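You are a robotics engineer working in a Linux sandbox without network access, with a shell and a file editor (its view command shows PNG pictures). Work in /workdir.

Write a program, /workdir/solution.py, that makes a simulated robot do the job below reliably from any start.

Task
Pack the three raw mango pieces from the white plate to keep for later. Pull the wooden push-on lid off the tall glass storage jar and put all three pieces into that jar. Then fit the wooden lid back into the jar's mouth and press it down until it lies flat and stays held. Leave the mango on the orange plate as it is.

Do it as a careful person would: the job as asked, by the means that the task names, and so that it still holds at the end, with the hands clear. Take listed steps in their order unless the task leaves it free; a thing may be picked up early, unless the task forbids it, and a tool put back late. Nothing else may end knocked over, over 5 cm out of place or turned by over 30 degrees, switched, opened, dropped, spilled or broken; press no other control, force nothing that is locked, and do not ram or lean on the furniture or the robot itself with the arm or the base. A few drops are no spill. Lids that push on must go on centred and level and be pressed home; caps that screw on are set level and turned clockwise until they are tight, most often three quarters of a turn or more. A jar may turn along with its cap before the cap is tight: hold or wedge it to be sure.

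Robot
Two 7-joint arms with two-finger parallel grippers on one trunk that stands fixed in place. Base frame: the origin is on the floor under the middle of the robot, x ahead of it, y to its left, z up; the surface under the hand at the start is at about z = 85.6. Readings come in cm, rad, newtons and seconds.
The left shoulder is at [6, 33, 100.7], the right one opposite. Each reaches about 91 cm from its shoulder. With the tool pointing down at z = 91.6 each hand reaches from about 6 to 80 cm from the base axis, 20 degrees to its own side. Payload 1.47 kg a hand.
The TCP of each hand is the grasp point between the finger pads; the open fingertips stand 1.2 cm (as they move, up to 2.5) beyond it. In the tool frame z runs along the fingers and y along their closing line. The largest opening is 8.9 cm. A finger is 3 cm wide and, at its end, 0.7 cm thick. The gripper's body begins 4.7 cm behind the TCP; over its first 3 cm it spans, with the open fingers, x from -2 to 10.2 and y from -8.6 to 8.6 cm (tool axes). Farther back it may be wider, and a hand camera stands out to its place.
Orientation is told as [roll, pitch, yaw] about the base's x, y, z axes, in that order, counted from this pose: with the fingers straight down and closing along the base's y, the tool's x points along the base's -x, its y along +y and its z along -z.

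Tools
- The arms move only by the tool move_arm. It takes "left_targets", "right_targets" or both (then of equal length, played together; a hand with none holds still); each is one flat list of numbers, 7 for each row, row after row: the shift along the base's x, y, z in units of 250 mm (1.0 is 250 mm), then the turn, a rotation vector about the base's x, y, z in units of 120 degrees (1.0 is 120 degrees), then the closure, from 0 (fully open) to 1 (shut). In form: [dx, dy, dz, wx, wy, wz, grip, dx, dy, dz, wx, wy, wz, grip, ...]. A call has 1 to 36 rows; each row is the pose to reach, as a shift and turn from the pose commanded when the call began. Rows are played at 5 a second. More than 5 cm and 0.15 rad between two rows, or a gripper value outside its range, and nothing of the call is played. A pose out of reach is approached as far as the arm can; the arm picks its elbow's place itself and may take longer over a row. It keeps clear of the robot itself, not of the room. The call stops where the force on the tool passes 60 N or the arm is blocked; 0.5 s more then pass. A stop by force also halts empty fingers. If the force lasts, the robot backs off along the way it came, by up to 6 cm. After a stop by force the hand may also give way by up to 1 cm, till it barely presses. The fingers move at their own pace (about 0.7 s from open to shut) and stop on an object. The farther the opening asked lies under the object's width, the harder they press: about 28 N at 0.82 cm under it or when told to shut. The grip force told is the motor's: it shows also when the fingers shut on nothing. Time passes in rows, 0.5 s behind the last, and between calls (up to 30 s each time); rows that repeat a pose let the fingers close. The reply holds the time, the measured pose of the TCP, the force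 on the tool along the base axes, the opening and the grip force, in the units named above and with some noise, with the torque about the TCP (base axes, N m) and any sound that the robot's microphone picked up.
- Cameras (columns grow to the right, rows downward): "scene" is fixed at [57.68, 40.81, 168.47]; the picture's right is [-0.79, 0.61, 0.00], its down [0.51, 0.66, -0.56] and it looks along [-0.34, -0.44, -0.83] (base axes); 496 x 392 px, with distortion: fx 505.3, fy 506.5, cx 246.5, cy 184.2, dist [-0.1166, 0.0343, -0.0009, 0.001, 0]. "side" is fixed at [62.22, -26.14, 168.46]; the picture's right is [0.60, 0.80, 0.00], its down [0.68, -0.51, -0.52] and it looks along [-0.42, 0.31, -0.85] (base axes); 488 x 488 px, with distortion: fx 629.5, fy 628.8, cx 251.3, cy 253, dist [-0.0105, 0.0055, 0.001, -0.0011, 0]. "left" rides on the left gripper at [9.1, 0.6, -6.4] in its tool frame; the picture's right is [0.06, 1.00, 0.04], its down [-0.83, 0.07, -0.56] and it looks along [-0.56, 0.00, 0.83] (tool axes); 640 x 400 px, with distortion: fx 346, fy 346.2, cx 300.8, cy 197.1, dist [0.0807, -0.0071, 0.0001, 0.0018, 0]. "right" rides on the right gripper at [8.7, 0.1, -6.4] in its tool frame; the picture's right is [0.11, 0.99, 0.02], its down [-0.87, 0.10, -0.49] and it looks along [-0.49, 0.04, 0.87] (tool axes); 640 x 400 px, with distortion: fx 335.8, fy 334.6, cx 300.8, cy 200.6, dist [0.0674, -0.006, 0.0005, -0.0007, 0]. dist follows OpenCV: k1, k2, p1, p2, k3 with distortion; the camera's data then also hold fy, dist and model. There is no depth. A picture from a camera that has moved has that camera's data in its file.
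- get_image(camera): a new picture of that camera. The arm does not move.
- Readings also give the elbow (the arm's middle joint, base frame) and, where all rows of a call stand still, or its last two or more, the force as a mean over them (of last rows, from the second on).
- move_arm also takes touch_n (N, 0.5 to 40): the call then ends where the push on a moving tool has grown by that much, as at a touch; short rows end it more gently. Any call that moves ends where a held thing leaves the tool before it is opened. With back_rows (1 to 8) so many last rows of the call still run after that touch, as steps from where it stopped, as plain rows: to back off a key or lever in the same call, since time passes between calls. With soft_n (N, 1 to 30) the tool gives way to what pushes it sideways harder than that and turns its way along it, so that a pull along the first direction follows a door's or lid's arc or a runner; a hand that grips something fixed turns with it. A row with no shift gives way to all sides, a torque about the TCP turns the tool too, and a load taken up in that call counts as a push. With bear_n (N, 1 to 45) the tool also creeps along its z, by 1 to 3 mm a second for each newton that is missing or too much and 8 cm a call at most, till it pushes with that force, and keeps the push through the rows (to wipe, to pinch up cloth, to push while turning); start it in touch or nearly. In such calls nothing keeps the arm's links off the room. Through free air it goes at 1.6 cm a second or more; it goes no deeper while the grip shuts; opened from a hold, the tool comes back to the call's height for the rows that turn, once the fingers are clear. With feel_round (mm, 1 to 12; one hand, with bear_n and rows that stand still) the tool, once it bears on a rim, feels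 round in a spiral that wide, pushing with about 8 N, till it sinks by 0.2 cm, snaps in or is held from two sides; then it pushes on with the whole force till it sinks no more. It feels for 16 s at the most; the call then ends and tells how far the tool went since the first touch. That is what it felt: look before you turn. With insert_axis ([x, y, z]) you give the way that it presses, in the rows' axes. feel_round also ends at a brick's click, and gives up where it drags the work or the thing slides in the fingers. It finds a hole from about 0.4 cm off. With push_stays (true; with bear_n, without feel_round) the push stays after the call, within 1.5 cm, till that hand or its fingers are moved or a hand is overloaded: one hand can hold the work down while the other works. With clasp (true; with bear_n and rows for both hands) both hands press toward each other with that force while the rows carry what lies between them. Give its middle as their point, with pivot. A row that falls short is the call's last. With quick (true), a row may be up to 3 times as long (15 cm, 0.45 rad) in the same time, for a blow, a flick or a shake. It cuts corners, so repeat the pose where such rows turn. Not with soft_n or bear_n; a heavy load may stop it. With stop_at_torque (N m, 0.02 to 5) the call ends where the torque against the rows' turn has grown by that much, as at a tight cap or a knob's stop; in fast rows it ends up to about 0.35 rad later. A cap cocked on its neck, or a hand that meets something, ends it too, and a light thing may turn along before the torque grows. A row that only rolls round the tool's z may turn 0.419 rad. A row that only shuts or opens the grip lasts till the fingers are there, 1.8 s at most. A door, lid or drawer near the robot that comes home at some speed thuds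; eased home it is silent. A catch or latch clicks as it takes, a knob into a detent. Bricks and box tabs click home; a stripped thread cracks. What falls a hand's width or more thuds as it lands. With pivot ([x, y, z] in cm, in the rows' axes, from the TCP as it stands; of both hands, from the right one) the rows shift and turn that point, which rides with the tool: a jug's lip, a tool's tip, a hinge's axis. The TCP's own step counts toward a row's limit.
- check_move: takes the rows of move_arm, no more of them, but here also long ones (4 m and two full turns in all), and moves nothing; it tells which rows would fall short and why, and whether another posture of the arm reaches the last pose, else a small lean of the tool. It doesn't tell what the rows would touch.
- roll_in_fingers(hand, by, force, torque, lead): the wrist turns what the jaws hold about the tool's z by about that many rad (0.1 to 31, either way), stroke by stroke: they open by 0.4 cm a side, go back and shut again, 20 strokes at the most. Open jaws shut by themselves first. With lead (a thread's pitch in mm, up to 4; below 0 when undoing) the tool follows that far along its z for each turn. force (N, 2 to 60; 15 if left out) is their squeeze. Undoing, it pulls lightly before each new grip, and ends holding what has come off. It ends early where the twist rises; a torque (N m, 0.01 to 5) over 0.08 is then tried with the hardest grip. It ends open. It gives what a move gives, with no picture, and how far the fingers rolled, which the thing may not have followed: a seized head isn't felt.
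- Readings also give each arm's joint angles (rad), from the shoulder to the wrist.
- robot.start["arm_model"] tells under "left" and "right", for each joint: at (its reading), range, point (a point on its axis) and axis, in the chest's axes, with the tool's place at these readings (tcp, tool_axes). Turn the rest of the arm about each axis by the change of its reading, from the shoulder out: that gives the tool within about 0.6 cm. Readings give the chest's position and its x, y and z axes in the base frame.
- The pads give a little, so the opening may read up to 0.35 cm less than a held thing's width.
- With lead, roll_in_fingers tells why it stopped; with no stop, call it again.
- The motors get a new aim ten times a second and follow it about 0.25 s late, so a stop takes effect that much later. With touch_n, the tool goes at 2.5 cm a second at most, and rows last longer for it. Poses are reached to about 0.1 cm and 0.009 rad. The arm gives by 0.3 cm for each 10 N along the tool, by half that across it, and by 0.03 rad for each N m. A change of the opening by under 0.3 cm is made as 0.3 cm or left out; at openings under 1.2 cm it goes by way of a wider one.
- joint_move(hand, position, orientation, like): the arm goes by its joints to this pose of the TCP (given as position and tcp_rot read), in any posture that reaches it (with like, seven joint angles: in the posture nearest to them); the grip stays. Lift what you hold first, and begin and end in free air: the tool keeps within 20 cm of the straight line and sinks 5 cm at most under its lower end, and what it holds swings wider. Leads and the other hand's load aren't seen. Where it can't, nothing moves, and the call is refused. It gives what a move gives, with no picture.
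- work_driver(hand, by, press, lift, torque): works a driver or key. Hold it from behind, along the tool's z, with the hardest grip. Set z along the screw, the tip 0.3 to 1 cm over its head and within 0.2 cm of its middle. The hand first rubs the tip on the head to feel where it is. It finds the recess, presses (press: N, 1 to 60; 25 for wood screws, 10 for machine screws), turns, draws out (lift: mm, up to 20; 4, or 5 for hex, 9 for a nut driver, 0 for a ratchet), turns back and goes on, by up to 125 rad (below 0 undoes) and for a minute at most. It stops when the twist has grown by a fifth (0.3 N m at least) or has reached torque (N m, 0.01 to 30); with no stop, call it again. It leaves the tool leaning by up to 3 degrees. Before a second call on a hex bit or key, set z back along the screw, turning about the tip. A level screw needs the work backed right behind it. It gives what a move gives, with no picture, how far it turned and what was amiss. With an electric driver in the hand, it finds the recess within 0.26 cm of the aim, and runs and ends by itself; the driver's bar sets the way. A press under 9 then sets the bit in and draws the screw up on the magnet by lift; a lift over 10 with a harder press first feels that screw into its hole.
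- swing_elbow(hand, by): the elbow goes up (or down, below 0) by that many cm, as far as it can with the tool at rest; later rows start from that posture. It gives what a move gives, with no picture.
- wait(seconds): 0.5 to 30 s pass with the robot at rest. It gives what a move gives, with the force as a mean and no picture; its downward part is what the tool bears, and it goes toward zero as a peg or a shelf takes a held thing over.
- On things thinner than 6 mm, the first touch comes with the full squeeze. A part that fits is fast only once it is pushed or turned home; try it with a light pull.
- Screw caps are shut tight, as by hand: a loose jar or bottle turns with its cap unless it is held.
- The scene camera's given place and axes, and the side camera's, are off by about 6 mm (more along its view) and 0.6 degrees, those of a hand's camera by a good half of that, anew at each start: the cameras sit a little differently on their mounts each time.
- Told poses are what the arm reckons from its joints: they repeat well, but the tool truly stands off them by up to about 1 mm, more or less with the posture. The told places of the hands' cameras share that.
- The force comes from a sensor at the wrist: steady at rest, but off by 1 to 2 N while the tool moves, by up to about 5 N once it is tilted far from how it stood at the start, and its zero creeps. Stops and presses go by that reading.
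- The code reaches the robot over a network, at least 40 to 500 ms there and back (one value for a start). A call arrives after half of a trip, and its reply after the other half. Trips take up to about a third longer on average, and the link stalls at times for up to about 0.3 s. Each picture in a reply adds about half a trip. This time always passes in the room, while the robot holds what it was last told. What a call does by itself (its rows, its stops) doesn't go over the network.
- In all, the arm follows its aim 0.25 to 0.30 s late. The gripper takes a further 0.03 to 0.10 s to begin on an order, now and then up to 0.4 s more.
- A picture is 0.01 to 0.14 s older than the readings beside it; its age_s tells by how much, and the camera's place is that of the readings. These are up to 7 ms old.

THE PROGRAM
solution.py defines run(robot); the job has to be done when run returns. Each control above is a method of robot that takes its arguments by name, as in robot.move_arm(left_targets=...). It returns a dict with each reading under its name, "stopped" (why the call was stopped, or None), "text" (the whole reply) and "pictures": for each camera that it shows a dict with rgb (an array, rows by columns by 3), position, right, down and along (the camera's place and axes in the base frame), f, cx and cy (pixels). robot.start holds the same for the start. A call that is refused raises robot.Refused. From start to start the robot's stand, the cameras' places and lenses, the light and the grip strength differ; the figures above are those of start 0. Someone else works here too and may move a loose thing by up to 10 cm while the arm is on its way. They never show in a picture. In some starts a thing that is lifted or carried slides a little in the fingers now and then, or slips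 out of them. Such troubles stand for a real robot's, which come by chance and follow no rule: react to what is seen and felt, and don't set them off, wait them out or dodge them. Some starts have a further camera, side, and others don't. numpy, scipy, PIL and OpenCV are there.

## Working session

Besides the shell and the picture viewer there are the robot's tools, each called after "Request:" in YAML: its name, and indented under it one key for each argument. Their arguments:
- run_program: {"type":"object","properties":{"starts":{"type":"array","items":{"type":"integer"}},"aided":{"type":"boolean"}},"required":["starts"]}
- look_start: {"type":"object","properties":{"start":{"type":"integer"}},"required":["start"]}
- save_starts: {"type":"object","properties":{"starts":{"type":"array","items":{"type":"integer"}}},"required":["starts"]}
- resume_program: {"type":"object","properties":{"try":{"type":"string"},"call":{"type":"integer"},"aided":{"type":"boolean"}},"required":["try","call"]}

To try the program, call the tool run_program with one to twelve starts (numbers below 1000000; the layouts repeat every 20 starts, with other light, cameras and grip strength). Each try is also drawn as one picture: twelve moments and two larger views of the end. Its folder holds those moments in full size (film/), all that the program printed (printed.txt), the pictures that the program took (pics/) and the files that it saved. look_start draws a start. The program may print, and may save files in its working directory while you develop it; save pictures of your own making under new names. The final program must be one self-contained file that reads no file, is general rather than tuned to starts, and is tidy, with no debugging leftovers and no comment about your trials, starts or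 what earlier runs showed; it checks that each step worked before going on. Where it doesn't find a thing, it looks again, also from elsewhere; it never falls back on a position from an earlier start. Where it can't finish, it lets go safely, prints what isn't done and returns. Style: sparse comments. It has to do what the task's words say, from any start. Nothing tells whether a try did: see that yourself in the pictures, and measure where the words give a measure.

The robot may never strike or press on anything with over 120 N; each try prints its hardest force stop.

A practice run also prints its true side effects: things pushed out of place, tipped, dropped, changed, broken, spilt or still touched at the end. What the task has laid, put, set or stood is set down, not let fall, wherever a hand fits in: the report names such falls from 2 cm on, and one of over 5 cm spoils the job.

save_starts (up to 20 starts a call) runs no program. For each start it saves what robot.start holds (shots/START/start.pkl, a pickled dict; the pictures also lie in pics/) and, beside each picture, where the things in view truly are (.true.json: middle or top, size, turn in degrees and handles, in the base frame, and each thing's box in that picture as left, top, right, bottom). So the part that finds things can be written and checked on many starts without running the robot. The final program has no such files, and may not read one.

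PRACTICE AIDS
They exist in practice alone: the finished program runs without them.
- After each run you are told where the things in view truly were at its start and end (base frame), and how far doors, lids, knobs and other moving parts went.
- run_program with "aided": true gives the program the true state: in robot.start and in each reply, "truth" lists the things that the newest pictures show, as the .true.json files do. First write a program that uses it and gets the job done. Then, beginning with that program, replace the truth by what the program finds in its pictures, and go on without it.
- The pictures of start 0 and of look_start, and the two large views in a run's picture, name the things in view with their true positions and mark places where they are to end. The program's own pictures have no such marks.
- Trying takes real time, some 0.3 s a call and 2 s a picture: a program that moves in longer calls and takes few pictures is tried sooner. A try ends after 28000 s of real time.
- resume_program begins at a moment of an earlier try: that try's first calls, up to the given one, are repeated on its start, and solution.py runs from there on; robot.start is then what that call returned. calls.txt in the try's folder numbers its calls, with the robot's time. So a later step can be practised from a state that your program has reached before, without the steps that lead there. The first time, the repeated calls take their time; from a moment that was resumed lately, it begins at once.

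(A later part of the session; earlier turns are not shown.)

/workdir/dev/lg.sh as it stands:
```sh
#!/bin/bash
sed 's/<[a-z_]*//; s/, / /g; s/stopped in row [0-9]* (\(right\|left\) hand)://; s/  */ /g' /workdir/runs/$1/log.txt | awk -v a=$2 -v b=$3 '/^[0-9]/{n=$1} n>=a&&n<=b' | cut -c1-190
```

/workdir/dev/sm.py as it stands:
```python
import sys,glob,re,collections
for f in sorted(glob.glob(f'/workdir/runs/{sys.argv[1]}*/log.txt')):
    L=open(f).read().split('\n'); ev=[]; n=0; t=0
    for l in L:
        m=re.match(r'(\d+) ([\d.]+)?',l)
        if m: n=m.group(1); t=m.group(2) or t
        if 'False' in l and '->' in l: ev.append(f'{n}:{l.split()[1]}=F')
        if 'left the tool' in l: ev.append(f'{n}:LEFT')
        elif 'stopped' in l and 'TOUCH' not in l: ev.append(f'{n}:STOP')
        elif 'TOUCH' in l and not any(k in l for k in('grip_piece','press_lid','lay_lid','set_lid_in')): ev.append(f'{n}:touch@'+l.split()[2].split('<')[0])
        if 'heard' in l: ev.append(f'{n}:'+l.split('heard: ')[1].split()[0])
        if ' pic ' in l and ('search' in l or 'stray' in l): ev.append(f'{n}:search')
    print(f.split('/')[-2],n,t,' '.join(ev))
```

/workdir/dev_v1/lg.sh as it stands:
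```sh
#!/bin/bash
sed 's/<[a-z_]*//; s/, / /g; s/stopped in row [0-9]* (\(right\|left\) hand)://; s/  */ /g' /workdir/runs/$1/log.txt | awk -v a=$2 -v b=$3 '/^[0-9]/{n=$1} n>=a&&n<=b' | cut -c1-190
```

```bash
cd /workdir/dev; python3 sm.py 011; ./lg.sh 011_start14 22 66
```

```text
011_start14 145 248.3 26:pop 113:LEFT 115:carry_lid_over=F 119:search 121:search 138:snap
011_start15 140 235.6 33:pop 132:snap
011_start20 132 248.8 27:pop 125:snap
011_start23 138 235.8 27:pop 114:LEFT 115:carry_lid_over=F 127:snap
22 42.9 over_lid R [39.31 -1.67 100.44] [ 0 0 99] F [0.5 0.3 -0.3] w 8.87 0.1 e 130.21 
23 45.1 over_lid R [39.34 -1.71 98.25] [ 0 0 99] F [0.3 0.0 0.1] w 8.87 0.1 e 130.22 
24 46.9 grip_lid R [39.31 -1.69 98.32] [ 0 0 99] F [-0.5 -0.1 0.1] w 8.43 27.8 e 130.2 
25 pic right lid_in_hand
 -> lid_in_hand [0.02 0.04 0.22]
26 49.4 carry_lid_over R [39.34 -1.68 101.8] [ 0 0 99] F [0.1 -0.1 -1.1] w 8.43 26.9 e 130.22 heard: pop
27 51.8 carry_lid_over R [45.16 -40.83 101.75] [ 0 0 99] F [0.3 0.2 -1.3] w 8.43 27.8 e 130.41 
 -> carry_lid_over True
28 53.1 lay_lid_down R [45.08 -40.75 94.05] [ 0 0 99] F [0.1 0.0 -0.9] w 8.43 27.8 e 130.51 
29 57.2 lay_lid_down R [45.07 -40.78 87.87] [ 0 0 99] F [0.0 0.3 0.2] w 8.43 27.4 e 130.42 TOUCH
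30 58.4 lay_lid_down R [45.07 -40.79 87.87] [ 0 0 99] F [-0.2 0.3 -0.3] w 8.87 0.1 e 130.42 
31 59.8 lay_lid_down R [45.05 -40.79 101.77] [ 0 0 99] F [0.3 -0.2 -0.4] w 8.87 0.2 e 130.3 
 -> lay_lid_down True
32 61.4 view_of R [36.41 -30.57 104.65] [ 0 0 99] F [0.0 -0.1 -0.6] w 8.87 0.1 e 127.72 
33 pic right view_of
 -> find_plate ([ 35.32 -24.56 85.6 ] 0.97)
 -> pieces_in (([ 35.84 -20.89 86.7 ] 260.00 1.20 1.85) ([ 37.95 -28. 86.7 ] 265.00 1.18 1.88) ([ 31.15 -26.24 86.7 ] 240.00 1.28 1.60))
34 63.8 pick_piece R [35.3 -17.93 101.79] [ 0 0 99] F [0.2 0.1 0.0] w 8.87 0.1 e 128.01 
35 pic right pick_piece
 -> pieces_in (([ 35.77 -20.67 86.7 ] 260.00 0.92 1.74) ([ 31.08 -26.2 86.7 ] 265.00 1.23 1.57))
 -> plan_grip ([ 35.77 -20.67 86.7 ] -280.00 3.40)
36 66.0 pick_piece R [35.76 -20.78 100.73] [ 0 0 80] F [0.1 0.2 0.1] w 3.37 0.0 e 127.59 
37 70.1 pick_piece R [35.74 -20.75 92.59] [ 0 0 80] F [-0.1 0.1 -0.5] w 3.37 0.1 e 128.4 
38 pic right pick_piece
 -> pieces_in (([ 35.84 -20.68 86.7 ] 265.00 1.01 1.77) ([ 31.18 -26.12 86.7 ] 265.00 1.13 1.50) ([ 38.04 -27.94 86.7 ] 260.00 1.05 2.04))
39 74.0 grip_piece R [35.74 -20.7 88.64] [ 0 0 80] F [0.1 0.1 0.2] w 3.37 0.0 e 129.0 TOUCH
40 74.8 grip_piece R [35.74 -20.7 88.94] [ 0 0 80] F [0.1 0.3 -0.3] w 3.37 0.0 e 128.89 
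41 76.0 grip_piece R [35.74 -20.7 88.94] [ 0 0 80] F [0.4 0.4 -0.5] w 2.36 0.1 e 129.0 
42 77.1 grip_piece R [35.74 -20.7 88.94] [ 0 0 80] F [0.2 0.3 -0.4] w 2.04 0.1 e 129.0 
43 78.1 grip_piece R [35.74 -20.7 88.94] [ 0 0 80] F [0.3 0.3 -0.2] w 1.77 0.1 e 129.0 
44 79.1 grip_piece R [35.74 -20.7 88.94] [ 0 0 80] F [0.2 0.3 -0.2] w 1.45 0.0 e 129.0 
45 80.1 grip_piece R [35.74 -20.7 88.94] [ 0 0 80] F [0.1 0.3 -0.6] w 1.16 0.0 e 129.0 
46 81.1 grip_piece R [35.74 -20.7 88.94] [ 0 0 80] F [0.2 0.4 -0.4] w 1.0 5.1 e 129.0 
47 82.3 grip_piece R [35.76 -20.7 90.96] [ 0 0 80] F [-0.3 0.2 -0.2] w 1.0 4.9 e 128.62 
48 83.6 pick_piece R [35.74 -20.76 100.8] [ 0 0 80] F [0.1 0.4 -0.7] w 1.0 4.7 e 127.58 
 -> pick_piece True
49 84.8 put_piece_in R [37.47 -11.49 101.73] [ 0 0 98] F [0.2 0.0 -0.6] w 1.0 4.9 e 129.41 
50 86.3 put_piece_in R [39.31 -1.63 101.77] [ 0 0 99] F [0.0 0.5 -0.4] w 1.0 4.5 e 130.2 
51 91.0 put_piece_in R [39.33 -1.68 93.95] [ 0 0 99] F [0.3 0.2 -0.5] w 1.0 4.8 e 130.1 
52 92.2 put_piece_in R [39.34 -1.68 93.95] [ 0 0 99] F [0.0 0.2 -0.4] w 1.48 0.1 e 130.1 
53 93.5 put_piece_in R [39.36 -1.67 98.55] [ 0 0 99] F [0.2 0.3 -0.3] w 1.48 0.1 e 130.2 
54 94.9 put_piece_in R [39.35 -1.66 98.41] [ 0 0 99] F [0.0 0.2 -0.4] w 3.16 0.1 e 130.21 
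55 95.7 put_piece_in R [39.35 -1.71 102.68] [ 0 0 99] F [0.4 -0.1 -0.6] w 3.16 0.0 e 130.22 
 -> put_piece_in True
56 97.9 view_of R [36.38 -30.68 104.72] [ 0 0 99] F [-0.1 0.2 -0.5] w 8.87 0.1 e 127.59 
57 pic right view_of
 TRUE raw mango piece [39.3 -2.0 86.8] top 87.5 yaw -82.0 tilt 0
 -> find_plate ([ 35.32 -24.56 85.6 ] 0.97)
 -> pieces_in (([ 37.97 -27.99 86.7 ] 260.00 1.16 1.91) ([ 31.16 -26.21 86.7 ] 255.00 1.15 1.47))
58 99.2 pick_piece R [37.43 -24.86 101.72] [ 0 0 99] F [0.0 0.2 -0.6] w 8.87 0.1 e 128.19 
59 pic right pick_piece
 -> pieces_in (([ 37.98 -27.95 86.7 ] 260.00 1.05 1.93) ([ 31.11 -26.14 86.7 ] 260.00 1.17 1.49))
 -> plan_grip ([ 37.98 -27.95 86.7 ] -280.00 3.45)
60 100.6 pick_piece R [37.96 -27.97 100.73] [ 0 0 80] F [0.1 0.4 -0.6] w 3.4 0.0 e 128.2 
61 104.6 pick_piece R [38.0 -28.0 92.57] [ 0 0 80] F [-0.1 0.1 -0.3] w 3.4 0.1 e 128.91 
62 pic right pick_piece
 TRUE lid [45.1 -40.9 86.8] top 88.1 yaw -76.0 tilt 0
 -> pieces_in (([ 38.02 -27.87 86.7 ] 260.00 1.16 1.99) ([ 31.16 -26.18 86.7 ] 265.00 1.12 1.47))
63 108.6 grip_piece R [38.01 -27.94 88.63] [ 0 0 80] F [-0.5 0.0 0.3] w 3.4 0.7 e 129.5 TOUCH
64 109.4 grip_piece R [38.0 -27.93 88.95] [ 0 0 80] F [0.2 0.1 -0.4] w 3.4 0.1 e 129.41 
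65 110.6 grip_piece R [38.0 -27.94 88.95] [ 0 0 80] F [-0.1 0.4 -0.4] w 2.48 0.1 e 129.41 
66 111.7 grip_piece R [38.01 -27.93 88.95] [ 0 0 80] F [-0.1 0.1 -0.4] w 2.07 0.0 e 129.41 
```

```bash
cd /workdir/dev; ./lg.sh 011_start14 108 150
```

```text
108 pic right hover_over_lid
 -> track_lid ([ 45.12 -40.81 88.16] 4.24 [0. 0. 0.] 0.95)
 -> hover_over_lid True
109 182.8 over_lid R [45.03 -40.85 90.03] [ 0 0 99] F [-0.2 0.2 0.0] w 8.87 0.0 e 130.5 
110 185.2 over_lid R [45.02 -40.92 87.46] [ 0 0 99] F [-0.1 0.3 -0.3] w 8.87 0.0 e 130.39 
111 187.0 grip_lid R [45.05 -40.91 87.53] [ 0 0 99] F [0.0 0.1 -0.4] w 8.43 28.1 e 130.39 
112 189.2 carry_lid_over R [45.02 -40.88 91.09] [ 0 0 99] F [-0.1 -0.1 -1.3] w 8.43 28.1 e 130.51 
113 190.6 carry_lid_over R [45.03 -40.9 101.73] [ 0 0 99] F [-0.3 -0.3 -0.9] w 2.36 3.3 e 130.29 the held thing left the tool
114 191.4 carry_lid_over R [45.11 -40.86 101.75] [ 0 0 99] F [-0.3 0.0 -0.2] w 0.0 22.8 e 130.3 
115 194.6 carry_lid_over R [39.36 -1.78 101.77] [ 0 0 99] F [0.0 -0.1 -0.3] w 0.0 22.2 e 130.21 
 -> carry_lid_over False
116 197.7 view_of R [37.06 -33.53 109.88] [ 0 0 99] F [-0.1 -0.1 -0.5] w 8.87 0.0 e 128.21 
117 pic right view_of
118 200.5 view_of R [48.39 -42.58 102.96] [ 0 0 144] F [-0.6 0.0 -0.4] w 8.87 0.1 e 130.49 
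119 pic right view_of
 TRUE lid [45.4 -40.6 86.8] top 88.1 yaw -71.0 tilt 0
120 203.7 view_of R [43.34 -43.46 102.94] [ 0 0 54] F [-0.2 -0.1 -0.2] w 8.87 0.1 e 130.2 
121 pic right view_of
 -> search_lid ([ 45.43 -40.61 88.19] 4.24 [0. 0. 0.] 0.94)
122 205.7 over_lid R [45.4 -40.56 103.85] [ 0 0 99] F [-0.3 -0.2 -0.3] w 8.87 0.1 e 130.42 
123 210.9 over_lid R [45.42 -40.58 92.71] [ 0 0 99] F [0.2 0.1 -0.3] w 8.87 0.1 e 130.51 
124 pic right hover_over_lid
 -> track_lid ([ 45.4 -40.55 88.2 ] 4.24 [0. 0. 0.] 0.93)
 -> hover_over_lid True
125 212.9 over_lid R [45.39 -40.52 90.08] [ 0 0 99] F [-0.3 0.2 -0.7] w 8.87 0.1 e 130.39 
126 215.3 over_lid R [45.43 -40.51 87.54] [ 0 0 99] F [-0.3 -0.1 -0.1] w 8.87 0.1 e 130.4 
127 216.5 grip_lid R [45.4 -40.54 87.61] [ 0 0 99] F [-0.3 -0.1 -0.3] w 8.36 27.8 e 130.4 
128 218.7 carry_lid_over R [45.41 -40.47 91.06] [ 0 0 99] F [-0.4 0.1 -1.5] w 8.36 27.3 e 130.5 
129 220.0 carry_lid_over R [45.33 -40.47 101.73] [ 0 0 99] F [0.1 0.3 -1.9] w 8.31 27.2 e 130.4 
130 223.2 carry_lid_over R [39.37 -1.71 101.74] [ 0 0 99] F [-0.2 0.2 -1.4] w 8.4 28.1 e 130.3 
 -> carry_lid_over True
131 pic right lid_in_hand
 TRUE lid [39.4 -1.8 100.5] top 102.1 yaw -70.0 tilt 4
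 -> lid_in_hand [ 0.02 0.07 -0.07]
132 225.9 set_lid_in_mouth R [39.29 -1.72 100.0] [ 0 0 99] F [0.0 0.3 -1.3] w 8.4 28.0 e 130.21 
133 229.0 set_lid_in_mouth R [39.33 -1.66 98.47] [-1 0 99] F [-0.5 -0.1 -0.2] w 8.36 27.9 e 130.2 TOUCH
134 230.2 set_lid_in_mouth R [39.32 -1.66 98.45] [ 0 0 99] F [-0.1 -0.3 -0.4] w 8.87 0.0 e 130.21 
135 232.8 over_lid R [39.37 -1.71 103.04] [ 1 0 99] F [-0.2 0.3 -0.8] w 8.87 0.1 e 130.3 
136 pic right hover_over_lid
 TRUE lid [39.3 -1.7 97.4] top 98.7 yaw -70.0 tilt 0
 -> track_lid ([39.35 -1.66 98.67] 4.24 [0. 0. 0.] 0.95)
 -> hover_over_lid True
 -> set_lid_in_mouth True
137 234.2 press_lid R [39.36 -1.7 103.01] [ 1 0 99] F [-0.2 0.4 -0.6] w 2.96 0.1 e 130.3 
138 238.7 press_lid R [39.41 -1.66 101.03] [ 0 0 99] F [-1.4 -0.6 1.6] w 2.99 0.0 e 130.19 TOUCH heard: snap
139 239.9 press_lid R [39.25 -1.69 103.04] [ 0 0 99] F [0.2 -0.1 -0.7] w 2.99 0.1 e 130.28 
140 241.2 over_lid R [39.25 -1.68 103.04] [ 0 0 99] F [0.1 0.1 -0.6] w 8.87 0.0 e 130.28 
141 pic right hover_over_lid
 -> track_lid ([39.38 -1.64 98.59] 4.24 [0. 0. 0.] 0.94)
 -> hover_over_lid True
 -> press_lid True
142 243.6 withdraw_right R [31.07 -15.38 106.01] [ 0 0 99] F [0.1 0.0 -0.5] w 8.87 0.0 e 127.3 
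143 244.8 release_jar L [39.33 -1.37 93.12] [-22 90 77] F [-1.4 0.8 0.2] w 8.87 0.0 e 128.88 j [1.232 0.178 -0.86 2.646 2.117 1.482 -2.751] 
144 246.8 release_jar L [37.83 8.25 93.06] [-17 90 83] F [-1.2 0.5 0.1] w 8.87 0.1 e 129.78 j [1.049 0.063 -1.016 2.756 1.772 1.55 -2.787] 
145 248.3 withdraw_left L [37.82 8.3 107.64] [-10 90 89] F [-1.0 0.5 -0.1] w 8.87 0.0 e 126.41 j [0.894 -0.653 -0.709 2.749 1.546 0.965 -2.311] 
The mango is packed and the lid is home.
```

```bash
cd /workdir/dev; ./lg.sh 011_start23 106 134; for s in 15 20; do grep -h "lid_in_hand\|TRUE lid" ../runs/011_start$s/log.txt | grep -v pic; ./lg.sh 011_start$s 118 140 | grep "track_lid\|press\|set_lid"; done
```

```text
106 179.0 view_of R [32.5 -20.35 106.82] [ 0 0 97] F [-0.2 -0.1 0.0] w 8.88 0.1 e 126.61 
107 pic right view_of
 TRUE raw mango piece [37.2 7.4 88.0] top 89.0 yaw -79.0 tilt 86
 -> find_plate ([ 32.83 -15.72 86.79] 0.86)
 -> pieces_in ()
108 180.9 over_lid R [34.9 -34.71 105.06] [ 0 0 97] F [-0.1 -0.3 -0.1] w 8.88 0.0 e 127.1 
109 187.0 over_lid R [34.77 -34.7 93.76] [ 0 0 97] F [-0.2 -0.2 0.0] w 8.88 0.2 e 127.58 
110 pic right hover_over_lid
 -> track_lid ([ 34.91 -34.84 89.44] 4.24 [0. 0. 0.] 0.91)
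 -> hover_over_lid True
111 189.0 over_lid R [34.9 -34.88 91.33] [ 0 0 97] F [-0.1 -0.2 0.0] w 8.88 0.0 e 128.09 
112 191.5 over_lid R [34.9 -34.88 88.8] [ 0 0 97] F [-0.1 -0.2 0.0] w 8.88 0.0 e 128.6 
113 193.3 grip_lid R [34.92 -34.88 88.82] [ 0 0 97] F [-0.1 -0.2 0.1] w 8.43 28.2 e 128.6 
114 195.4 carry_lid_over R [34.93 -34.83 92.25] [ 0 0 97] F [0.0 -0.3 -0.1] w 2.91 3.4 e 127.9 the held thing left the tool
115 196.3 carry_lid_over R [34.95 -34.83 92.22] [ 0 0 97] F [0.0 -0.2 -0.2] w 0.0 20.3 e 127.9 
 -> carry_lid_over False
116 197.8 over_lid R [34.86 -34.85 93.96] [ 0 0 97] F [-0.2 -0.2 -0.2] w 8.88 0.1 e 127.59 
117 pic right hover_over_lid
 -> track_lid ([ 35.02 -34.93 89.46] 4.24 [0. 0. 0.] 0.91)
 -> hover_over_lid True
118 200.0 over_lid R [34.97 -34.94 91.37] [ 0 0 97] F [-0.1 -0.2 -0.1] w 8.88 0.1 e 128.09 
119 202.6 over_lid R [34.99 -34.94 88.82] [ 0 0 97] F [-0.1 -0.3 0.0] w 8.88 0.1 e 128.6 
120 203.8 grip_lid R [34.98 -34.94 88.85] [ 0 0 97] F [0.1 -0.2 0.0] w 8.48 27.6 e 128.6 
121 206.1 carry_lid_over R [34.96 -34.92 92.32] [ 0 0 97] F [-0.4 -0.2 -0.8] w 8.48 28.0 e 127.91 
122 207.4 carry_lid_over R [34.95 -34.96 103.09] [ 0 0 97] F [-0.4 -0.3 -0.4] w 8.51 27.3 e 127.09 
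123 210.3 carry_lid_over R [36.24 7.28 103.07] [ 0 0 97] F [-0.3 -0.2 -0.8] w 8.43 26.8 e 129.3 
 -> carry_lid_over True
124 pic right lid_in_hand
 TRUE lid [36.3 7.2 102.0] top 103.4 yaw -100.0 tilt 1
 -> lid_in_hand [ 0.1 -0.04 0.3 ]
125 212.5 set_lid_in_mouth R [36.19 7.21 100.93] [ 0 0 97] F [-0.1 -0.2 -0.6] w 8.43 26.9 e 129.28 
126 215.5 set_lid_in_mouth R [36.21 7.26 99.53] [ 0 0 97] F [-0.2 -0.1 -0.2] w 8.43 28.0 e 129.2 TOUCH
127 216.8 set_lid_in_mouth R [36.21 7.26 99.53] [ 0 0 97] F [-0.2 -0.1 -0.3] w 8.88 0.1 e 129.2 heard: snap
128 219.5 over_lid R [36.29 7.15 104.32] [ 0 0 97] F [0.1 -0.1 -0.1] w 8.88 0.0 e 129.29 
129 pic right hover_over_lid
 TRUE lid [36.2 7.2 98.5] top 99.8 yaw -99.0 tilt 0
 -> track_lid ([36.24 7.29 99.8 ] 4.24 [0. 0. 0.] 0.94)
 -> hover_over_lid True
 -> set_lid_in_mouth True
130 221.3 press_lid R [36.29 7.14 104.34] [ 0 0 97] F [0.2 -0.2 -0.3] w 3.0 0.0 e 129.29 
131 225.8 press_lid R [36.31 7.15 102.27] [ 0 0 97] F [-0.9 -1.5 2.1] w 2.97 0.1 e 129.3 TOUCH
132 227.1 press_lid R [36.33 7.18 104.3] [ 0 0 97] F [0.0 -0.3 -0.3] w 2.97 0.1 e 129.4 
133 228.4 over_lid R [36.32 7.19 104.3] [ 0 0 97] F [0.0 -0.3 -0.2] w 8.88 0.0 e 129.4 
134 pic right hover_over_lid
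 -> track_lid ([36.23 7.28 99.8 ] 4.24 [0. 0. 0.] 0.92)
 -> hover_over_lid True
 -> press_lid True
      TRUE lid [69.9, 6.4, 98.3] top 99.6 yaw -79.0 tilt 0
      TRUE lid [59.1, -0.4, 98.4] top 99.6 yaw -79.0 tilt 0
    -> lid_in_hand [-0.02  0.01  0.27]
      TRUE lid [60.6, -34.3, 87.9] top 89.2 yaw -77.0 tilt 0
      TRUE lid [59.1, -0.4, 102.2] top 103.4 yaw -77.0 tilt 0
    -> lid_in_hand [-0.02  0.05  0.54]
      TRUE lid [59.1, -0.4, 98.5] top 99.7 yaw -76.0 tilt 0
 -> track_lid ([ 60.66 -34.29 89.32] 4.24 [0. 0. 0.] 0.98)
126 207.5 set_lid_in_mouth R [59.11 -0.35 100.63] [ 0 0 115] F [0.6 0.6 0.3] w 8.32 28.1 e 122.8 
127 210.3 set_lid_in_mouth R [59.12 -0.37 99.6] [ 0 0 115] F [0.3 0.3 0.4] w 8.32 28.2 e 123.01 TOUCH
128 211.5 set_lid_in_mouth R [59.12 -0.37 99.59] [ 0 0 115] F [0.4 0.3 0.1] w 8.88 0.0 e 123.01 
 -> track_lid ([59.09 -0.31 99.88] 4.24 [0. 0. 0.] 0.98)
 -> set_lid_in_mouth True
131 215.6 press_lid R [59.11 -0.39 104.21] [ 0 0 115] F [0.2 0.3 0.3] w 3.0 0.2 e 122.29 
132 220.8 press_lid R [59.13 -0.39 102.21] [ 0 0 115] F [-0.9 -0.3 2.5] w 2.56 0.0 e 122.7 TOUCH heard: snap
133 222.0 press_lid R [59.11 -0.34 104.16] [ 0 0 115] F [0.1 0.2 0.1] w 3.0 0.1 e 122.49 
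 -> track_lid ([59.05 -0.3 99.73] 4.24 [0. 0. 0.] 1.00)
 -> press_lid True
      TRUE lid [39.0, 11.0, 97.3] top 98.6 yaw -77.0 tilt 0
    -> lid_in_hand [ 0.03 -0.01  0.37]
      TRUE lid [45.7, -26.9, 86.9] top 88.2 yaw -74.0 tilt 0
      TRUE lid [39.0, 11.0, 101.1] top 102.4 yaw -74.0 tilt 0
    -> lid_in_hand [ 0.06 -0.09  0.72]
      TRUE lid [39.0, 11.1, 97.5] top 98.7 yaw -74.0 tilt 0
119 223.9 set_lid_in_mouth R [38.97 11.13 99.33] [ 0 0 103] F [-0.2 0.0 -0.4] w 8.48 28.0 e 127.41 
120 226.9 set_lid_in_mouth R [38.96 11.17 98.17] [ 0 0 103] F [0.4 -0.2 0.8] w 8.48 28.3 e 127.3 TOUCH
121 228.3 set_lid_in_mouth R [38.97 11.16 98.17] [ 0 0 103] F [0.1 -0.3 0.5] w 8.87 0.0 e 127.3 
 -> track_lid ([39.07 11.14 98.77] 4.24 [0. 0. 0.] 0.96)
 -> set_lid_in_mouth True
124 233.3 press_lid R [39.1 11.04 103.07] [ 0 0 103] F [0.0 -0.2 0.2] w 3.01 0.1 e 127.5 
125 238.3 press_lid R [39.15 11.06 101.06] [ 0 0 103] F [-0.9 -2.3 5.0] w 3.28 2.3 e 127.5 TOUCH heard: snap
126 239.7 press_lid R [39.05 10.99 103.17] [ 0 0 103] F [0.1 -0.2 0.3] w 3.01 0.1 e 127.6 
 -> track_lid ([39.06 11.25 98.64] 4.24 [0. 0. 0.] 0.94)
 -> press_lid True
```

Request:
run_program:
  starts: [21,22,26,27,28,29,30,31,32,33,34,36]
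  aided: true

```text
start 21: the program ran to its end; ended at 216 s after 132 calls; force stops 0; side effects: none; picture: runs/012_start21/film.png
truly, at the start (base frame, cm): glass storage jar middle [58.2, 4.7, 91.1], turned -93.0 degrees; raw mango piece middle [55.2, -17.2, 86.7], turned -77.0 degrees; raw mango piece middle [59.7, -23.4, 86.6], turned -77.0 degrees; raw mango piece middle [52.6, -23.9, 86.6], turned -77.0 degrees; lid middle [58.2, 4.7, 97.1], turned -93.0 degrees; side plate middle [56.1, -21.1, 86.4], turned -77.0 degrees
truly, at the end (base frame, cm): glass storage jar middle [58.3, 4.8, 91.1], turned -93.0 degrees; raw mango piece middle [60.1, 5.0, 86.4], turned -59.0 degrees; raw mango piece middle [56.6, 3.0, 86.4], turned -111.0 degrees; raw mango piece middle [58.7, 4.5, 86.7], turned -98.0 degrees; lid middle [58.3, 4.8, 97.1], turned -93.0 degrees; side plate middle [55.9, -21.2, 86.4], turned -77.0 degrees; raw mango piece middle [73.2, 16.1, 87.2], turned 92.0 degrees; raw mango piece middle [72.3, 17.1, 86.5], turned 112.0 degrees; raw mango piece middle [72.4, 15.1, 86.5], turned -73.0 degrees; pickle jar lid middle [77.8, -22.8, 95.0], turned -141.0 degrees; raw mango piece middle [72.6, 19.1, 86.4], turned 62.0 degrees; raw mango piece middle [74.4, 14.1, 87.2], turned 108.0 degrees; raw mango piece middle [73.5, 15.5, 86.3], turned -69.0 degrees; raw mango piece middle [73.8, 12.5, 86.4], turned -123.0 degrees; raw mango piece middle [73.6, 16.9, 86.4], turned 177.0 degrees; raw mango piece middle [74.4, 17.7, 87.0], turned -18.0 degrees
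The mango is packed and the lid is home.

start 22: the program ran to its end; ended at 241 s after 130 calls; force stops 0; side effects: none; picture: runs/012_start22/film.png
truly, at the start (base frame, cm): glass storage jar middle [40.6, -0.9, 92.5], turned -88.0 degrees; raw mango piece middle [36.7, -18.7, 88.1], turned -95.0 degrees; raw mango piece middle [39.1, -26.0, 87.9], turned -95.0 degrees; raw mango piece middle [32.2, -24.3, 87.9], turned -95.0 degrees; lid middle [40.6, -0.9, 98.5], turned -88.0 degrees; side plate middle [36.4, -22.7, 87.8], turned -95.0 degrees; pickle jar lid middle [55.6, -30.1, 96.3], turned -79.0 degrees; raw mango piece middle [55.6, 7.7, 87.8], turned -81.0 degrees; raw mango piece middle [56.6, 8.7, 88.6], turned 85.0 degrees; raw mango piece middle [55.7, 9.7, 87.9], turned 104.0 degrees; raw mango piece middle [57.5, 6.5, 88.6], turned 101.0 degrees; raw mango piece middle [56.7, 5.0, 87.8], turned -131.0 degrees; raw mango piece middle [56.7, 8.0, 87.7], turned -77.0 degrees; raw mango piece middle [58.0, 4.4, 88.4], turned -161.0 degrees; raw mango piece middle [56.3, 11.7, 87.7], turned 55.0 degrees; raw mango piece middle [57.0, 9.4, 87.7], turned 170.0 degrees
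truly, at the end (base frame, cm): glass storage jar middle [40.6, -0.8, 92.5], turned -89.0 degrees; raw mango piece middle [42.5, -2.7, 87.7], turned -43.0 degrees; raw mango piece middle [38.3, -0.2, 87.7], turned -52.0 degrees; raw mango piece middle [42.0, -1.0, 87.8], turned -47.0 degrees; lid middle [40.6, -0.8, 98.5], turned -89.0 degrees; side plate middle [36.4, -22.7, 87.8], turned -95.0 degrees; raw mango piece middle [56.6, 8.7, 88.6], turned 85.0 degrees; raw mango piece middle [55.7, 9.7, 87.9], turned 104.0 degrees; raw mango piece middle [55.6, 7.7, 87.8], turned -81.0 degrees; raw mango piece middle [57.5, 6.5, 88.6], turned 101.0 degrees; raw mango piece middle [56.3, 11.7, 87.7], turned 55.0 degrees; raw mango piece middle [56.7, 8.0, 87.7], turned -77.0 degrees; raw mango piece middle [56.7, 5.0, 87.8], turned -131.0 degrees; raw mango piece middle [57.0, 9.4, 87.7], turned 170.0 degrees; raw mango piece middle [58.0, 10.1, 88.4], turned -25.0 degrees; raw mango piece middle [58.0, 4.4, 88.4], turned -161.0 degrees
truly, parts that move: kitchen scale tare button slides from 0 (shut) to 2 (open) mm: -0 at the start, -0 to -0 on the way, -0 at the end
The mango is packed and the lid is home.

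start 26: the program ran to its end; ended at 231 s after 130 calls; force stops 0; side effects: none; picture: runs/012_start26/film.png
truly, at the start (base frame, cm): glass storage jar middle [38.4, 4.5, 92.6], turned -93.0 degrees; raw mango piece middle [38.2, -15.3, 88.2], turned -88.0 degrees; raw mango piece middle [41.4, -22.3, 88.1], turned -88.0 degrees; raw mango piece middle [34.4, -21.5, 88.1], turned -88.0 degrees; lid middle [38.4, 4.5, 98.6], turned -93.0 degrees; side plate middle [38.3, -19.4, 87.9], turned -88.0 degrees; pickle jar lid middle [59.9, -22.9, 96.4], turned -30.0 degrees; pickle jar middle [59.9, -22.9, 91.8], turned -30.0 degrees; teaspoon middle [58.7, -14.1, 87.6], turned 22.0 degrees
truly, at the end (base frame, cm): glass storage jar middle [38.4, 4.5, 92.6], turned -92.0 degrees; raw mango piece middle [39.3, 4.3, 87.9], turned -78.0 degrees; raw mango piece middle [38.0, 1.8, 87.9], turned 78.0 degrees; raw mango piece middle [36.6, 2.7, 87.7], turned -103.0 degrees; lid middle [38.4, 4.5, 98.6], turned -92.0 degrees; side plate middle [38.3, -19.3, 87.9], turned -88.0 degrees; raw mango piece middle [54.7, 18.0, 88.7], turned 93.0 degrees; raw mango piece middle [53.8, 16.9, 87.9], turned -72.0 degrees; raw mango piece middle [53.7, 18.9, 88.0], turned 112.0 degrees; raw mango piece middle [55.9, 15.9, 88.7], turned 109.0 degrees; raw mango piece middle [54.0, 21.0, 87.9], turned 63.0 degrees; raw mango piece middle [55.3, 14.4, 87.9], turned -122.0 degrees; raw mango piece middle [54.9, 17.4, 87.8], turned -68.0 degrees; raw mango piece middle [55.0, 18.8, 87.9], turned 178.0 degrees; raw mango piece middle [55.8, 19.6, 88.5], turned -17.0 degrees; raw mango piece middle [56.7, 14.0, 88.5], turned -153.0 degrees
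truly, parts that move: kitchen scale tare button slides from 0 (shut) to 2 (open) mm: -0 at the start, -0 to -0 on the way, -0 at the end
The mango is packed and the lid is home.

start 27: the program ran to its end; ended at 222 s after 130 calls; force stops 0; side effects: none; picture: runs/012_start27/film.png
truly, at the start (base frame, cm): glass storage jar middle [39.5, -0.9, 91.5], turned -103.0 degrees; raw mango piece middle [37.2, -19.1, 87.1], turned -79.0 degrees; raw mango piece middle [41.5, -25.5, 86.9], turned -79.0 degrees; raw mango piece middle [34.5, -25.8, 87.0], turned -79.0 degrees; lid middle [39.5, -0.9, 97.5], turned -103.0 degrees; raw mango piece middle [57.2, 8.2, 87.6], turned 84.0 degrees; raw mango piece middle [56.4, 9.3, 86.9], turned 104.0 degrees; raw mango piece middle [56.3, 7.3, 86.8], turned -81.0 degrees; raw mango piece middle [57.0, 11.3, 86.7], turned 54.0 degrees; raw mango piece middle [58.1, 6.0, 87.6], turned 100.0 degrees; raw mango piece middle [58.6, 9.7, 87.4], turned -26.0 degrees; raw mango piece middle [57.4, 7.6, 86.7], turned -77.0 degrees; raw mango piece middle [57.7, 9.0, 86.7], turned 169.0 degrees; raw mango piece middle [57.3, 4.6, 86.8], turned -131.0 degrees; raw mango piece middle [58.3, 10.9, 86.7], turned 116.0 degrees; raw mango piece middle [58.6, 4.0, 87.4], turned -161.0 degrees
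truly, at the end (base frame, cm): glass storage jar middle [39.6, -0.8, 91.5], turned -100.0 degrees; raw mango piece middle [41.1, -1.1, 86.7], turned -86.0 degrees; raw mango piece middle [37.7, -1.6, 86.7], turned -133.0 degrees; raw mango piece middle [39.8, -2.1, 86.8], turned -74.0 degrees; lid middle [39.6, -0.8, 97.5], turned -100.0 degrees; side plate middle [38.0, -23.1, 86.8], turned -79.0 degrees; raw mango piece middle [56.4, 9.3, 86.9], turned 104.0 degrees; raw mango piece middle [57.2, 8.2, 87.6], turned 84.0 degrees; raw mango piece middle [56.3, 7.3, 86.8], turned -81.0 degrees; raw mango piece middle [57.0, 11.3, 86.7], turned 54.0 degrees; raw mango piece middle [58.1, 6.0, 87.6], turned 100.0 degrees; raw mango piece middle [57.4, 7.6, 86.7], turned -77.0 degrees; raw mango piece middle [57.7, 9.0, 86.7], turned 169.0 degrees; raw mango piece middle [57.3, 4.6, 86.8], turned -131.0 degrees; raw mango piece middle [58.6, 9.7, 87.4], turned -26.0 degrees; raw mango piece middle [58.3, 10.9, 86.7], turned 116.0 degrees
truly, parts that move: kitchen scale tare button slides from 0 (shut) to 2 (open) mm: -0 at the start, -0 to -0 on the way, -0 at the end
The mango is packed and the lid is home.

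start 28: the program ran to its end; ended at 268 s after 130 calls; force stops 0; side effects: none; picture: runs/012_start28/film.png
truly, at the start (base frame, cm): glass storage jar middle [36.6, 2.6, 90.8], turned -85.0 degrees; raw mango piece middle [34.2, -17.6, 86.4], turned -103.0 degrees; raw mango piece middle [35.5, -25.1, 86.2], turned -103.0 degrees; raw mango piece middle [28.9, -22.5, 86.2], turned -103.0 degrees; lid middle [36.6, 2.6, 96.8], turned -85.0 degrees; raw mango piece middle [51.4, 14.5, 86.9], turned 90.0 degrees; raw mango piece middle [52.5, 12.4, 86.9], turned 106.0 degrees; raw mango piece middle [50.5, 13.4, 86.1], turned -75.0 degrees; raw mango piece middle [53.2, 10.4, 86.7], turned -155.0 degrees; raw mango piece middle [50.4, 15.4, 86.2], turned 110.0 degrees; raw mango piece middle [51.9, 10.9, 86.1], turned -125.0 degrees; raw mango piece middle [51.6, 13.9, 86.0], turned -71.0 degrees; raw mango piece middle [52.6, 16.0, 86.7], turned -20.0 degrees; raw mango piece middle [51.7, 15.3, 86.0], turned 175.0 degrees; raw mango piece middle [54.0, 14.5, 86.8], turned 3.0 degrees; raw mango piece middle [50.8, 17.5, 86.0], turned 60.0 degrees
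truly, at the end (base frame, cm): glass storage jar middle [36.6, 2.8, 90.8], turned -85.0 degrees; raw mango piece middle [38.1, 1.7, 86.0], turned -85.0 degrees; raw mango piece middle [36.6, 4.8, 86.0], turned 29.0 degrees; raw mango piece middle [36.1, 2.0, 86.1], turned -131.0 degrees; lid middle [36.6, 2.8, 96.8], turned -85.0 degrees; side plate middle [33.2, -21.5, 86.1], turned -103.0 degrees; raw mango piece middle [51.4, 14.5, 86.9], turned 90.0 degrees; raw mango piece middle [50.5, 13.4, 86.1], turned -75.0 degrees; raw mango piece middle [50.4, 15.4, 86.2], turned 110.0 degrees; raw mango piece middle [52.5, 12.4, 86.9], turned 106.0 degrees; raw mango piece middle [50.8, 17.5, 86.0], turned 60.0 degrees; raw mango piece middle [51.6, 13.9, 86.0], turned -71.0 degrees; raw mango piece middle [51.9, 10.9, 86.1], turned -125.0 degrees; raw mango piece middle [52.6, 16.0, 86.7], turned -20.0 degrees; raw mango piece middle [53.2, 10.4, 86.7], turned -155.0 degrees; raw mango piece middle [52.7, 12.7, 85.9], turned -128.0 degrees
The mango is packed and the lid is home.

start 29: the program ran to its end; ended at 215 s after 130 calls; force stops 0; side effects: none; picture: runs/012_start29/film.png
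truly, at the start (base frame, cm): glass storage jar middle [38.0, 8.2, 91.2], turned -92.0 degrees; raw mango piece middle [37.4, -10.8, 86.8], turned -103.0 degrees; raw mango piece middle [38.8, -18.4, 86.7], turned -103.0 degrees; raw mango piece middle [32.2, -15.8, 86.7], turned -103.0 degrees; lid middle [38.0, 8.2, 97.2], turned -92.0 degrees; side plate middle [36.5, -14.8, 86.5], turned -103.0 degrees
truly, at the end (base frame, cm): glass storage jar middle [38.0, 8.3, 91.2], turned -92.0 degrees; raw mango piece middle [38.3, 7.9, 86.7], turned -75.0 degrees; raw mango piece middle [37.4, 10.1, 86.4], turned 33.0 degrees; raw mango piece middle [36.4, 8.2, 86.6], turned -109.0 degrees; lid middle [38.0, 8.3, 97.2], turned -91.0 degrees; side plate middle [36.5, -14.8, 86.5], turned -103.0 degrees; raw mango piece middle [52.3, 20.0, 87.3], turned 95.0 degrees; raw mango piece middle [51.3, 20.8, 86.6], turned 115.0 degrees; raw mango piece middle [51.5, 18.9, 86.5], turned -70.0 degrees; raw mango piece middle [51.5, 22.9, 86.4], turned 65.0 degrees; raw mango piece middle [53.6, 18.0, 87.3], turned 111.0 degrees; raw mango piece middle [52.6, 19.4, 86.4], turned -66.0 degrees; raw mango piece middle [52.6, 20.8, 86.4], turned 180.0 degrees; raw mango piece middle [53.4, 21.6, 87.1], turned -15.0 degrees; raw mango piece middle [53.1, 16.4, 86.5], turned -120.0 degrees; raw mango piece middle [52.9, 22.7, 86.4], turned 127.0 degrees
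The mango is packed and the lid is home.

start 30: the program ran to its end; ended at 257 s after 130 calls; force stops 0; side effects: none; picture: runs/012_start30/film.png
truly, at the start (base frame, cm): glass storage jar middle [38.5, 2.6, 92.4], turned -89.0 degrees; raw mango piece middle [36.5, -15.1, 88.1], turned -106.0 degrees; raw mango piece middle [37.5, -22.7, 87.9], turned -106.0 degrees; raw mango piece middle [31.0, -19.8, 87.9], turned -106.0 degrees; lid middle [38.5, 2.6, 98.5], turned -89.0 degrees; side plate middle [35.4, -18.9, 87.7], turned -106.0 degrees; pickle jar lid middle [57.1, -24.2, 96.3], turned -36.0 degrees; raw mango piece middle [53.7, 14.5, 88.6], turned 89.0 degrees; raw mango piece middle [54.8, 12.4, 88.6], turned 105.0 degrees; raw mango piece middle [52.8, 13.5, 87.8], turned -76.0 degrees; raw mango piece middle [55.4, 10.4, 88.4], turned -157.0 degrees; raw mango piece middle [54.1, 10.9, 87.8], turned -126.0 degrees; raw mango piece middle [52.8, 15.5, 87.8], turned 108.0 degrees; raw mango piece middle [53.9, 13.9, 87.6], turned -72.0 degrees; raw mango piece middle [55.0, 16.0, 88.4], turned -21.0 degrees; raw mango piece middle [54.1, 15.3, 87.7], turned 174.0 degrees
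truly, at the end (base frame, cm): glass storage jar middle [38.4, 2.8, 92.4], turned -89.0 degrees; raw mango piece middle [39.3, 2.0, 87.9], turned -115.0 degrees; raw mango piece middle [37.3, 2.6, 87.8], turned -16.0 degrees; raw mango piece middle [40.4, 0.8, 87.8], turned -139.0 degrees; lid middle [38.4, 2.8, 98.5], turned -94.0 degrees; side plate middle [35.3, -19.0, 87.7], turned -106.0 degrees; raw mango piece middle [53.7, 14.5, 88.6], turned 89.0 degrees; raw mango piece middle [52.8, 13.5, 87.8], turned -76.0 degrees; raw mango piece middle [52.8, 15.5, 87.8], turned 108.0 degrees; raw mango piece middle [54.8, 12.4, 88.6], turned 105.0 degrees; raw mango piece middle [53.2, 17.6, 87.7], turned 59.0 degrees; raw mango piece middle [53.9, 13.9, 87.6], turned -72.0 degrees; raw mango piece middle [54.1, 10.9, 87.8], turned -126.0 degrees; raw mango piece middle [54.1, 15.3, 87.7], turned 174.0 degrees; raw mango piece middle [55.0, 16.0, 88.4], turned -21.0 degrees; raw mango piece middle [55.4, 10.4, 88.4], turned -157.0 degrees
The mango is packed and the lid is home.

start 31: the program ran to its end; ended at 211 s after 130 calls; force stops 0; side effects: none; picture: runs/012_start31/film.png
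truly, at the start (base frame, cm): glass storage jar middle [35.0, 11.7, 91.2], turned -69.0 degrees; raw mango piece middle [33.7, -8.8, 86.8], turned -76.0 degrees; raw mango piece middle [38.3, -14.9, 86.7], turned -76.0 degrees; raw mango piece middle [31.3, -15.6, 86.7], turned -76.0 degrees; lid middle [35.0, 11.7, 97.2], turned -69.0 degrees; pickle jar lid middle [55.3, -17.8, 95.1], turned -73.0 degrees; side plate middle [34.7, -12.7, 86.5], turned -76.0 degrees; pickle jar middle [55.3, -17.8, 90.4], turned -73.0 degrees; raw mango piece middle [50.3, 22.6, 87.3], turned 92.0 degrees; raw mango piece middle [51.5, 20.5, 87.3], turned 108.0 degrees; raw mango piece middle [49.5, 21.5, 86.6], turned -73.0 degrees; raw mango piece middle [52.3, 18.5, 87.2], turned -153.0 degrees; raw mango piece middle [49.3, 23.5, 86.6], turned 112.0 degrees; raw mango piece middle [50.9, 19.0, 86.5], turned -123.0 degrees; raw mango piece middle [50.5, 21.9, 86.4], turned -69.0 degrees; raw mango piece middle [51.5, 24.1, 87.1], turned -18.0 degrees
truly, at the end (base frame, cm): glass storage jar middle [35.0, 11.8, 91.2], turned -69.0 degrees; raw mango piece middle [36.4, 10.8, 86.5], turned -92.0 degrees; raw mango piece middle [34.8, 11.1, 86.6], turned -92.0 degrees; raw mango piece middle [37.3, 13.7, 86.5], turned -28.0 degrees; lid middle [35.0, 11.8, 97.2], turned -64.0 degrees; side plate middle [34.7, -12.7, 86.5], turned -76.0 degrees; raw mango piece middle [50.3, 22.6, 87.3], turned 92.0 degrees; raw mango piece middle [49.3, 23.5, 86.6], turned 112.0 degrees; raw mango piece middle [49.5, 21.5, 86.6], turned -73.0 degrees; raw mango piece middle [49.7, 25.6, 86.5], turned 62.0 degrees; raw mango piece middle [51.5, 20.5, 87.3], turned 108.0 degrees; raw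 mango piece middle [50.5, 21.9, 86.4], turned -69.0 degrees; raw mango piece middle [51.5, 24.1, 87.1], turned -18.0 degrees; raw mango piece middle [50.9, 19.0, 86.5], turned -123.0 degrees; raw mango piece middle [51.0, 25.3, 86.5], turned 124.0 degrees; raw mango piece middle [52.3, 18.5, 87.2], turned -153.0 degrees
The mango is packed and the lid is home.

start 32: the program ran to its end; ended at 239 s after 132 calls; force stops 0; side effects: none; picture: runs/012_start32/film.png
truly, at the start (base frame, cm): glass storage jar middle [40.1, 8.8, 90.7], turned -96.0 degrees; raw mango piece middle [38.1, -13.1, 86.3], turned -79.0 degrees; raw mango piece middle [42.4, -19.5, 86.2], turned -79.0 degrees; raw mango piece middle [35.3, -19.8, 86.2], turned -79.0 degrees; lid middle [40.1, 8.8, 96.7], turned -96.0 degrees; side plate middle [38.9, -17.1, 86.0], turned -79.0 degrees; pickle jar lid middle [62.3, -19.6, 94.5], turned -98.0 degrees; pickle jar middle [62.3, -19.6, 89.9], turned -98.0 degrees; raw mango piece middle [55.8, 20.3, 86.8], turned 93.0 degrees; raw mango piece middle [57.0, 18.2, 86.8], turned 109.0 degrees; raw mango piece middle [55.0, 19.2, 86.0], turned -72.0 degrees; raw mango piece middle [57.8, 16.3, 86.6], turned -153.0 degrees; raw mango piece middle [56.4, 16.7, 86.0], turned -123.0 degrees; raw mango piece middle [54.8, 21.2, 86.1], turned 112.0 degrees; teaspoon middle [61.0, -10.8, 85.7], turned -3.0 degrees; raw mango piece middle [56.0, 19.7, 85.9], turned -69.0 degrees
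truly, at the end (base frame, cm): glass storage jar middle [40.1, 8.8, 90.7], turned -96.0 degrees; raw mango piece middle [41.5, 8.2, 86.0], turned -75.0 degrees; raw mango piece middle [39.6, 7.7, 86.0], turned -86.0 degrees; raw mango piece middle [38.3, 6.5, 86.0], turned 41.0 degrees; lid middle [40.1, 8.8, 96.7], turned -92.0 degrees; side plate middle [38.8, -17.1, 86.0], turned -79.0 degrees; raw mango piece middle [55.8, 20.3, 86.8], turned 93.0 degrees; raw mango piece middle [54.8, 21.2, 86.1], turned 112.0 degrees; raw mango piece middle [55.0, 19.2, 86.0], turned -72.0 degrees; raw mango piece middle [55.1, 23.3, 86.0], turned 63.0 degrees; raw mango piece middle [57.0, 18.2, 86.8], turned 109.0 degrees; raw mango piece middle [56.0, 19.7, 85.9], turned -69.0 degrees; raw mango piece middle [56.1, 21.1, 86.0], turned 178.0 degrees; raw mango piece middle [56.4, 16.7, 86.0], turned -123.0 degrees; raw mango piece middle [56.9, 21.9, 86.6], turned -17.0 degrees; raw mango piece middle [56.5, 23.0, 86.0], turned 125.0 degrees
truly, parts that move: kitchen scale tare button slides from 0 (shut) to 2 (open) mm: -0 at the start, -0 to -0 on the way, -0 at the end
The mango is packed and the lid is home.

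start 33: the program ran to its end; ended at 222 s after 129 calls; force stops 0; side effects: none; picture: runs/012_start33/film.png
truly, at the start (base frame, cm): glass storage jar middle [35.2, -3.4, 92.6], turned -81.0 degrees; raw mango piece middle [32.5, -21.9, 88.2], turned -111.0 degrees; raw mango piece middle [32.8, -29.6, 88.0], turned -111.0 degrees; raw mango piece middle [26.6, -26.2, 88.0], turned -111.0 degrees; lid middle [35.2, -3.4, 98.6], turned -81.0 degrees; side plate middle [31.1, -25.7, 87.9], turned -111.0 degrees; pickle jar lid middle [52.7, -32.2, 96.4], turned -100.0 degrees; pickle jar middle [52.7, -32.2, 91.8], turned -100.0 degrees; raw mango piece middle [51.6, 7.2, 88.7], turned 85.0 degrees; raw mango piece middle [50.7, 6.2, 87.9], turned -80.0 degrees; raw mango piece middle [52.5, 5.0, 88.7], turned 101.0 degrees; raw mango piece middle [50.8, 8.2, 88.0], turned 104.0 degrees; raw mango piece middle [51.8, 3.5, 87.9], turned -131.0 degrees; raw mango piece middle [53.0, 2.9, 88.5], turned -161.0 degrees; raw mango piece middle [51.8, 6.5, 87.8], turned -76.0 degrees; raw mango piece middle [51.4, 10.2, 87.8], turned 55.0 degrees
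truly, at the end (base frame, cm): glass storage jar middle [35.2, -3.3, 92.6], turned -82.0 degrees; raw mango piece middle [35.5, -3.7, 88.1], turned -100.0 degrees; raw mango piece middle [32.7, -5.4, 87.8], turned -52.0 degrees; raw mango piece middle [32.2, -3.0, 88.1], turned -89.0 degrees; lid middle [35.2, -3.3, 98.6], turned -82.0 degrees; side plate middle [30.9, -25.7, 87.9], turned -111.0 degrees; raw mango piece middle [51.6, 7.2, 88.7], turned 85.0 degrees; raw mango piece middle [50.7, 6.2, 87.9], turned -80.0 degrees; raw mango piece middle [50.8, 8.2, 88.0], turned 104.0 degrees; raw mango piece middle [52.5, 5.0, 88.7], turned 101.0 degrees; raw mango piece middle [51.4, 10.2, 87.8], turned 55.0 degrees; raw mango piece middle [51.8, 6.5, 87.8], turned -76.0 degrees; raw mango piece middle [51.8, 3.5, 87.9], turned -131.0 degrees; raw mango piece middle [52.1, 7.9, 87.8], turned 170.0 degrees; raw mango piece middle [53.0, 8.6, 88.5], turned -25.0 degrees; raw mango piece middle [53.0, 2.9, 88.5], turned -161.0 degrees
The mango is packed and the lid is home.

start 34: the program ran to its end; ended at 250 s after 135 calls; force stops 1, the hardest at 60 N; side effects: none; picture: runs/012_start34/film.png
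truly, at the start (base frame, cm): glass storage jar middle [39.3, -1.8, 91.3], turned -76.0 degrees; raw mango piece middle [35.8, -20.6, 86.9], turned -97.0 degrees; raw mango piece middle [38.0, -28.0, 86.7], turned -97.0 degrees; raw mango piece middle [31.1, -26.2, 86.8], turned -97.0 degrees; lid middle [39.3, -1.8, 97.3], turned -76.0 degrees; side plate middle [35.3, -24.6, 86.6], turned -97.0 degrees; raw mango piece middle [55.0, 8.3, 87.4], turned 86.0 degrees; raw mango piece middle [56.0, 6.1, 87.4], turned 102.0 degrees; raw mango piece middle [54.1, 7.4, 86.6], turned -79.0 degrees; raw mango piece middle [54.2, 9.3, 86.7], turned 105.0 degrees; pickle jar lid middle [55.5, -30.7, 95.1], turned -63.0 degrees; raw mango piece middle [55.2, 4.7, 86.6], turned -130.0 degrees; raw mango piece middle [56.5, 4.1, 87.2], turned -160.0 degrees; raw mango piece middle [56.4, 9.8, 87.2], turned -24.0 degrees; raw mango piece middle [54.7, 11.4, 86.5], turned 56.0 degrees; raw mango piece middle [55.2, 7.7, 86.5], turned -76.0 degrees
truly, at the end (base frame, cm): glass storage jar middle [39.1, -1.5, 91.3], turned -78.0 degrees; raw mango piece middle [40.7, -1.7, 86.5], turned -89.0 degrees; raw mango piece middle [39.0, -2.5, 86.6], turned -87.0 degrees; raw mango piece middle [37.3, -3.2, 86.6], turned 15.0 degrees; lid middle [39.1, -1.5, 97.3], turned -75.0 degrees; side plate middle [35.4, -24.6, 86.6], turned -97.0 degrees; raw mango piece middle [55.0, 8.3, 87.4], turned 86.0 degrees; raw mango piece middle [54.2, 9.3, 86.7], turned 105.0 degrees; raw mango piece middle [54.1, 7.4, 86.6], turned -79.0 degrees; raw mango piece middle [56.0, 6.1, 87.4], turned 102.0 degrees; raw mango piece middle [54.7, 11.4, 86.5], turned 56.0 degrees; raw mango piece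 middle [55.2, 7.7, 86.5], turned -76.0 degrees; raw mango piece middle [55.2, 4.7, 86.6], turned -130.0 degrees; raw mango piece middle [55.5, 9.1, 86.5], turned 171.0 degrees; raw mango piece middle [56.4, 9.8, 87.2], turned -24.0 degrees; raw mango piece middle [56.5, 4.1, 87.2], turned -160.0 degrees
The mango is packed and the lid is home.

start 36: the program ran to its end; ended at 256 s after 129 calls; force stops 0; side effects: none; picture: runs/012_start36/film.png
truly, at the start (base frame, cm): glass storage jar middle [53.1, 8.5, 92.0], turned -98.0 degrees; raw mango piece middle [49.4, -11.6, 87.6], turned -84.0 degrees; raw mango piece middle [53.1, -18.3, 87.5], turned -84.0 degrees; raw mango piece middle [46.0, -18.0, 87.5], turned -84.0 degrees; lid middle [53.1, 8.5, 98.0], turned -98.0 degrees; side plate middle [49.8, -15.6, 87.3], turned -84.0 degrees; pickle jar lid middle [71.6, -21.3, 95.9], turned -88.0 degrees
truly, at the end (base frame, cm): glass storage jar middle [53.1, 8.6, 92.0], turned -98.0 degrees; raw mango piece middle [54.2, 6.0, 87.5], turned -56.0 degrees; raw mango piece middle [51.3, 10.8, 87.4], turned -16.0 degrees; raw mango piece middle [55.0, 8.0, 87.3], turned -52.0 degrees; lid middle [53.1, 8.6, 98.0], turned -101.0 degrees; side plate middle [49.7, -15.7, 87.3], turned -85.0 degrees; pickle jar lid middle [71.6, -21.3, 95.9], turned -88.0 degrees; raw mango piece middle [68.5, 17.5, 87.4], turned -79.0 degrees; raw mango piece middle [68.5, 19.5, 87.4], turned 106.0 degrees; raw mango piece middle [69.4, 18.5, 88.1], turned 86.0 degrees; raw mango piece middle [69.1, 21.5, 87.3], turned 56.0 degrees; raw mango piece middle [70.4, 16.3, 88.1], turned 103.0 degrees; raw mango piece middle [69.6, 17.8, 87.2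], turned -75.0 degrees; raw mango piece middle [69.7, 14.8, 87.3], turned -129.0 degrees; raw mango piece middle [69.8, 19.2, 87.3], turned 171.0 degrees; raw mango piece middle [70.7, 19.9, 87.9], turned -24.0 degrees
The mango is packed and the lid is home.
```

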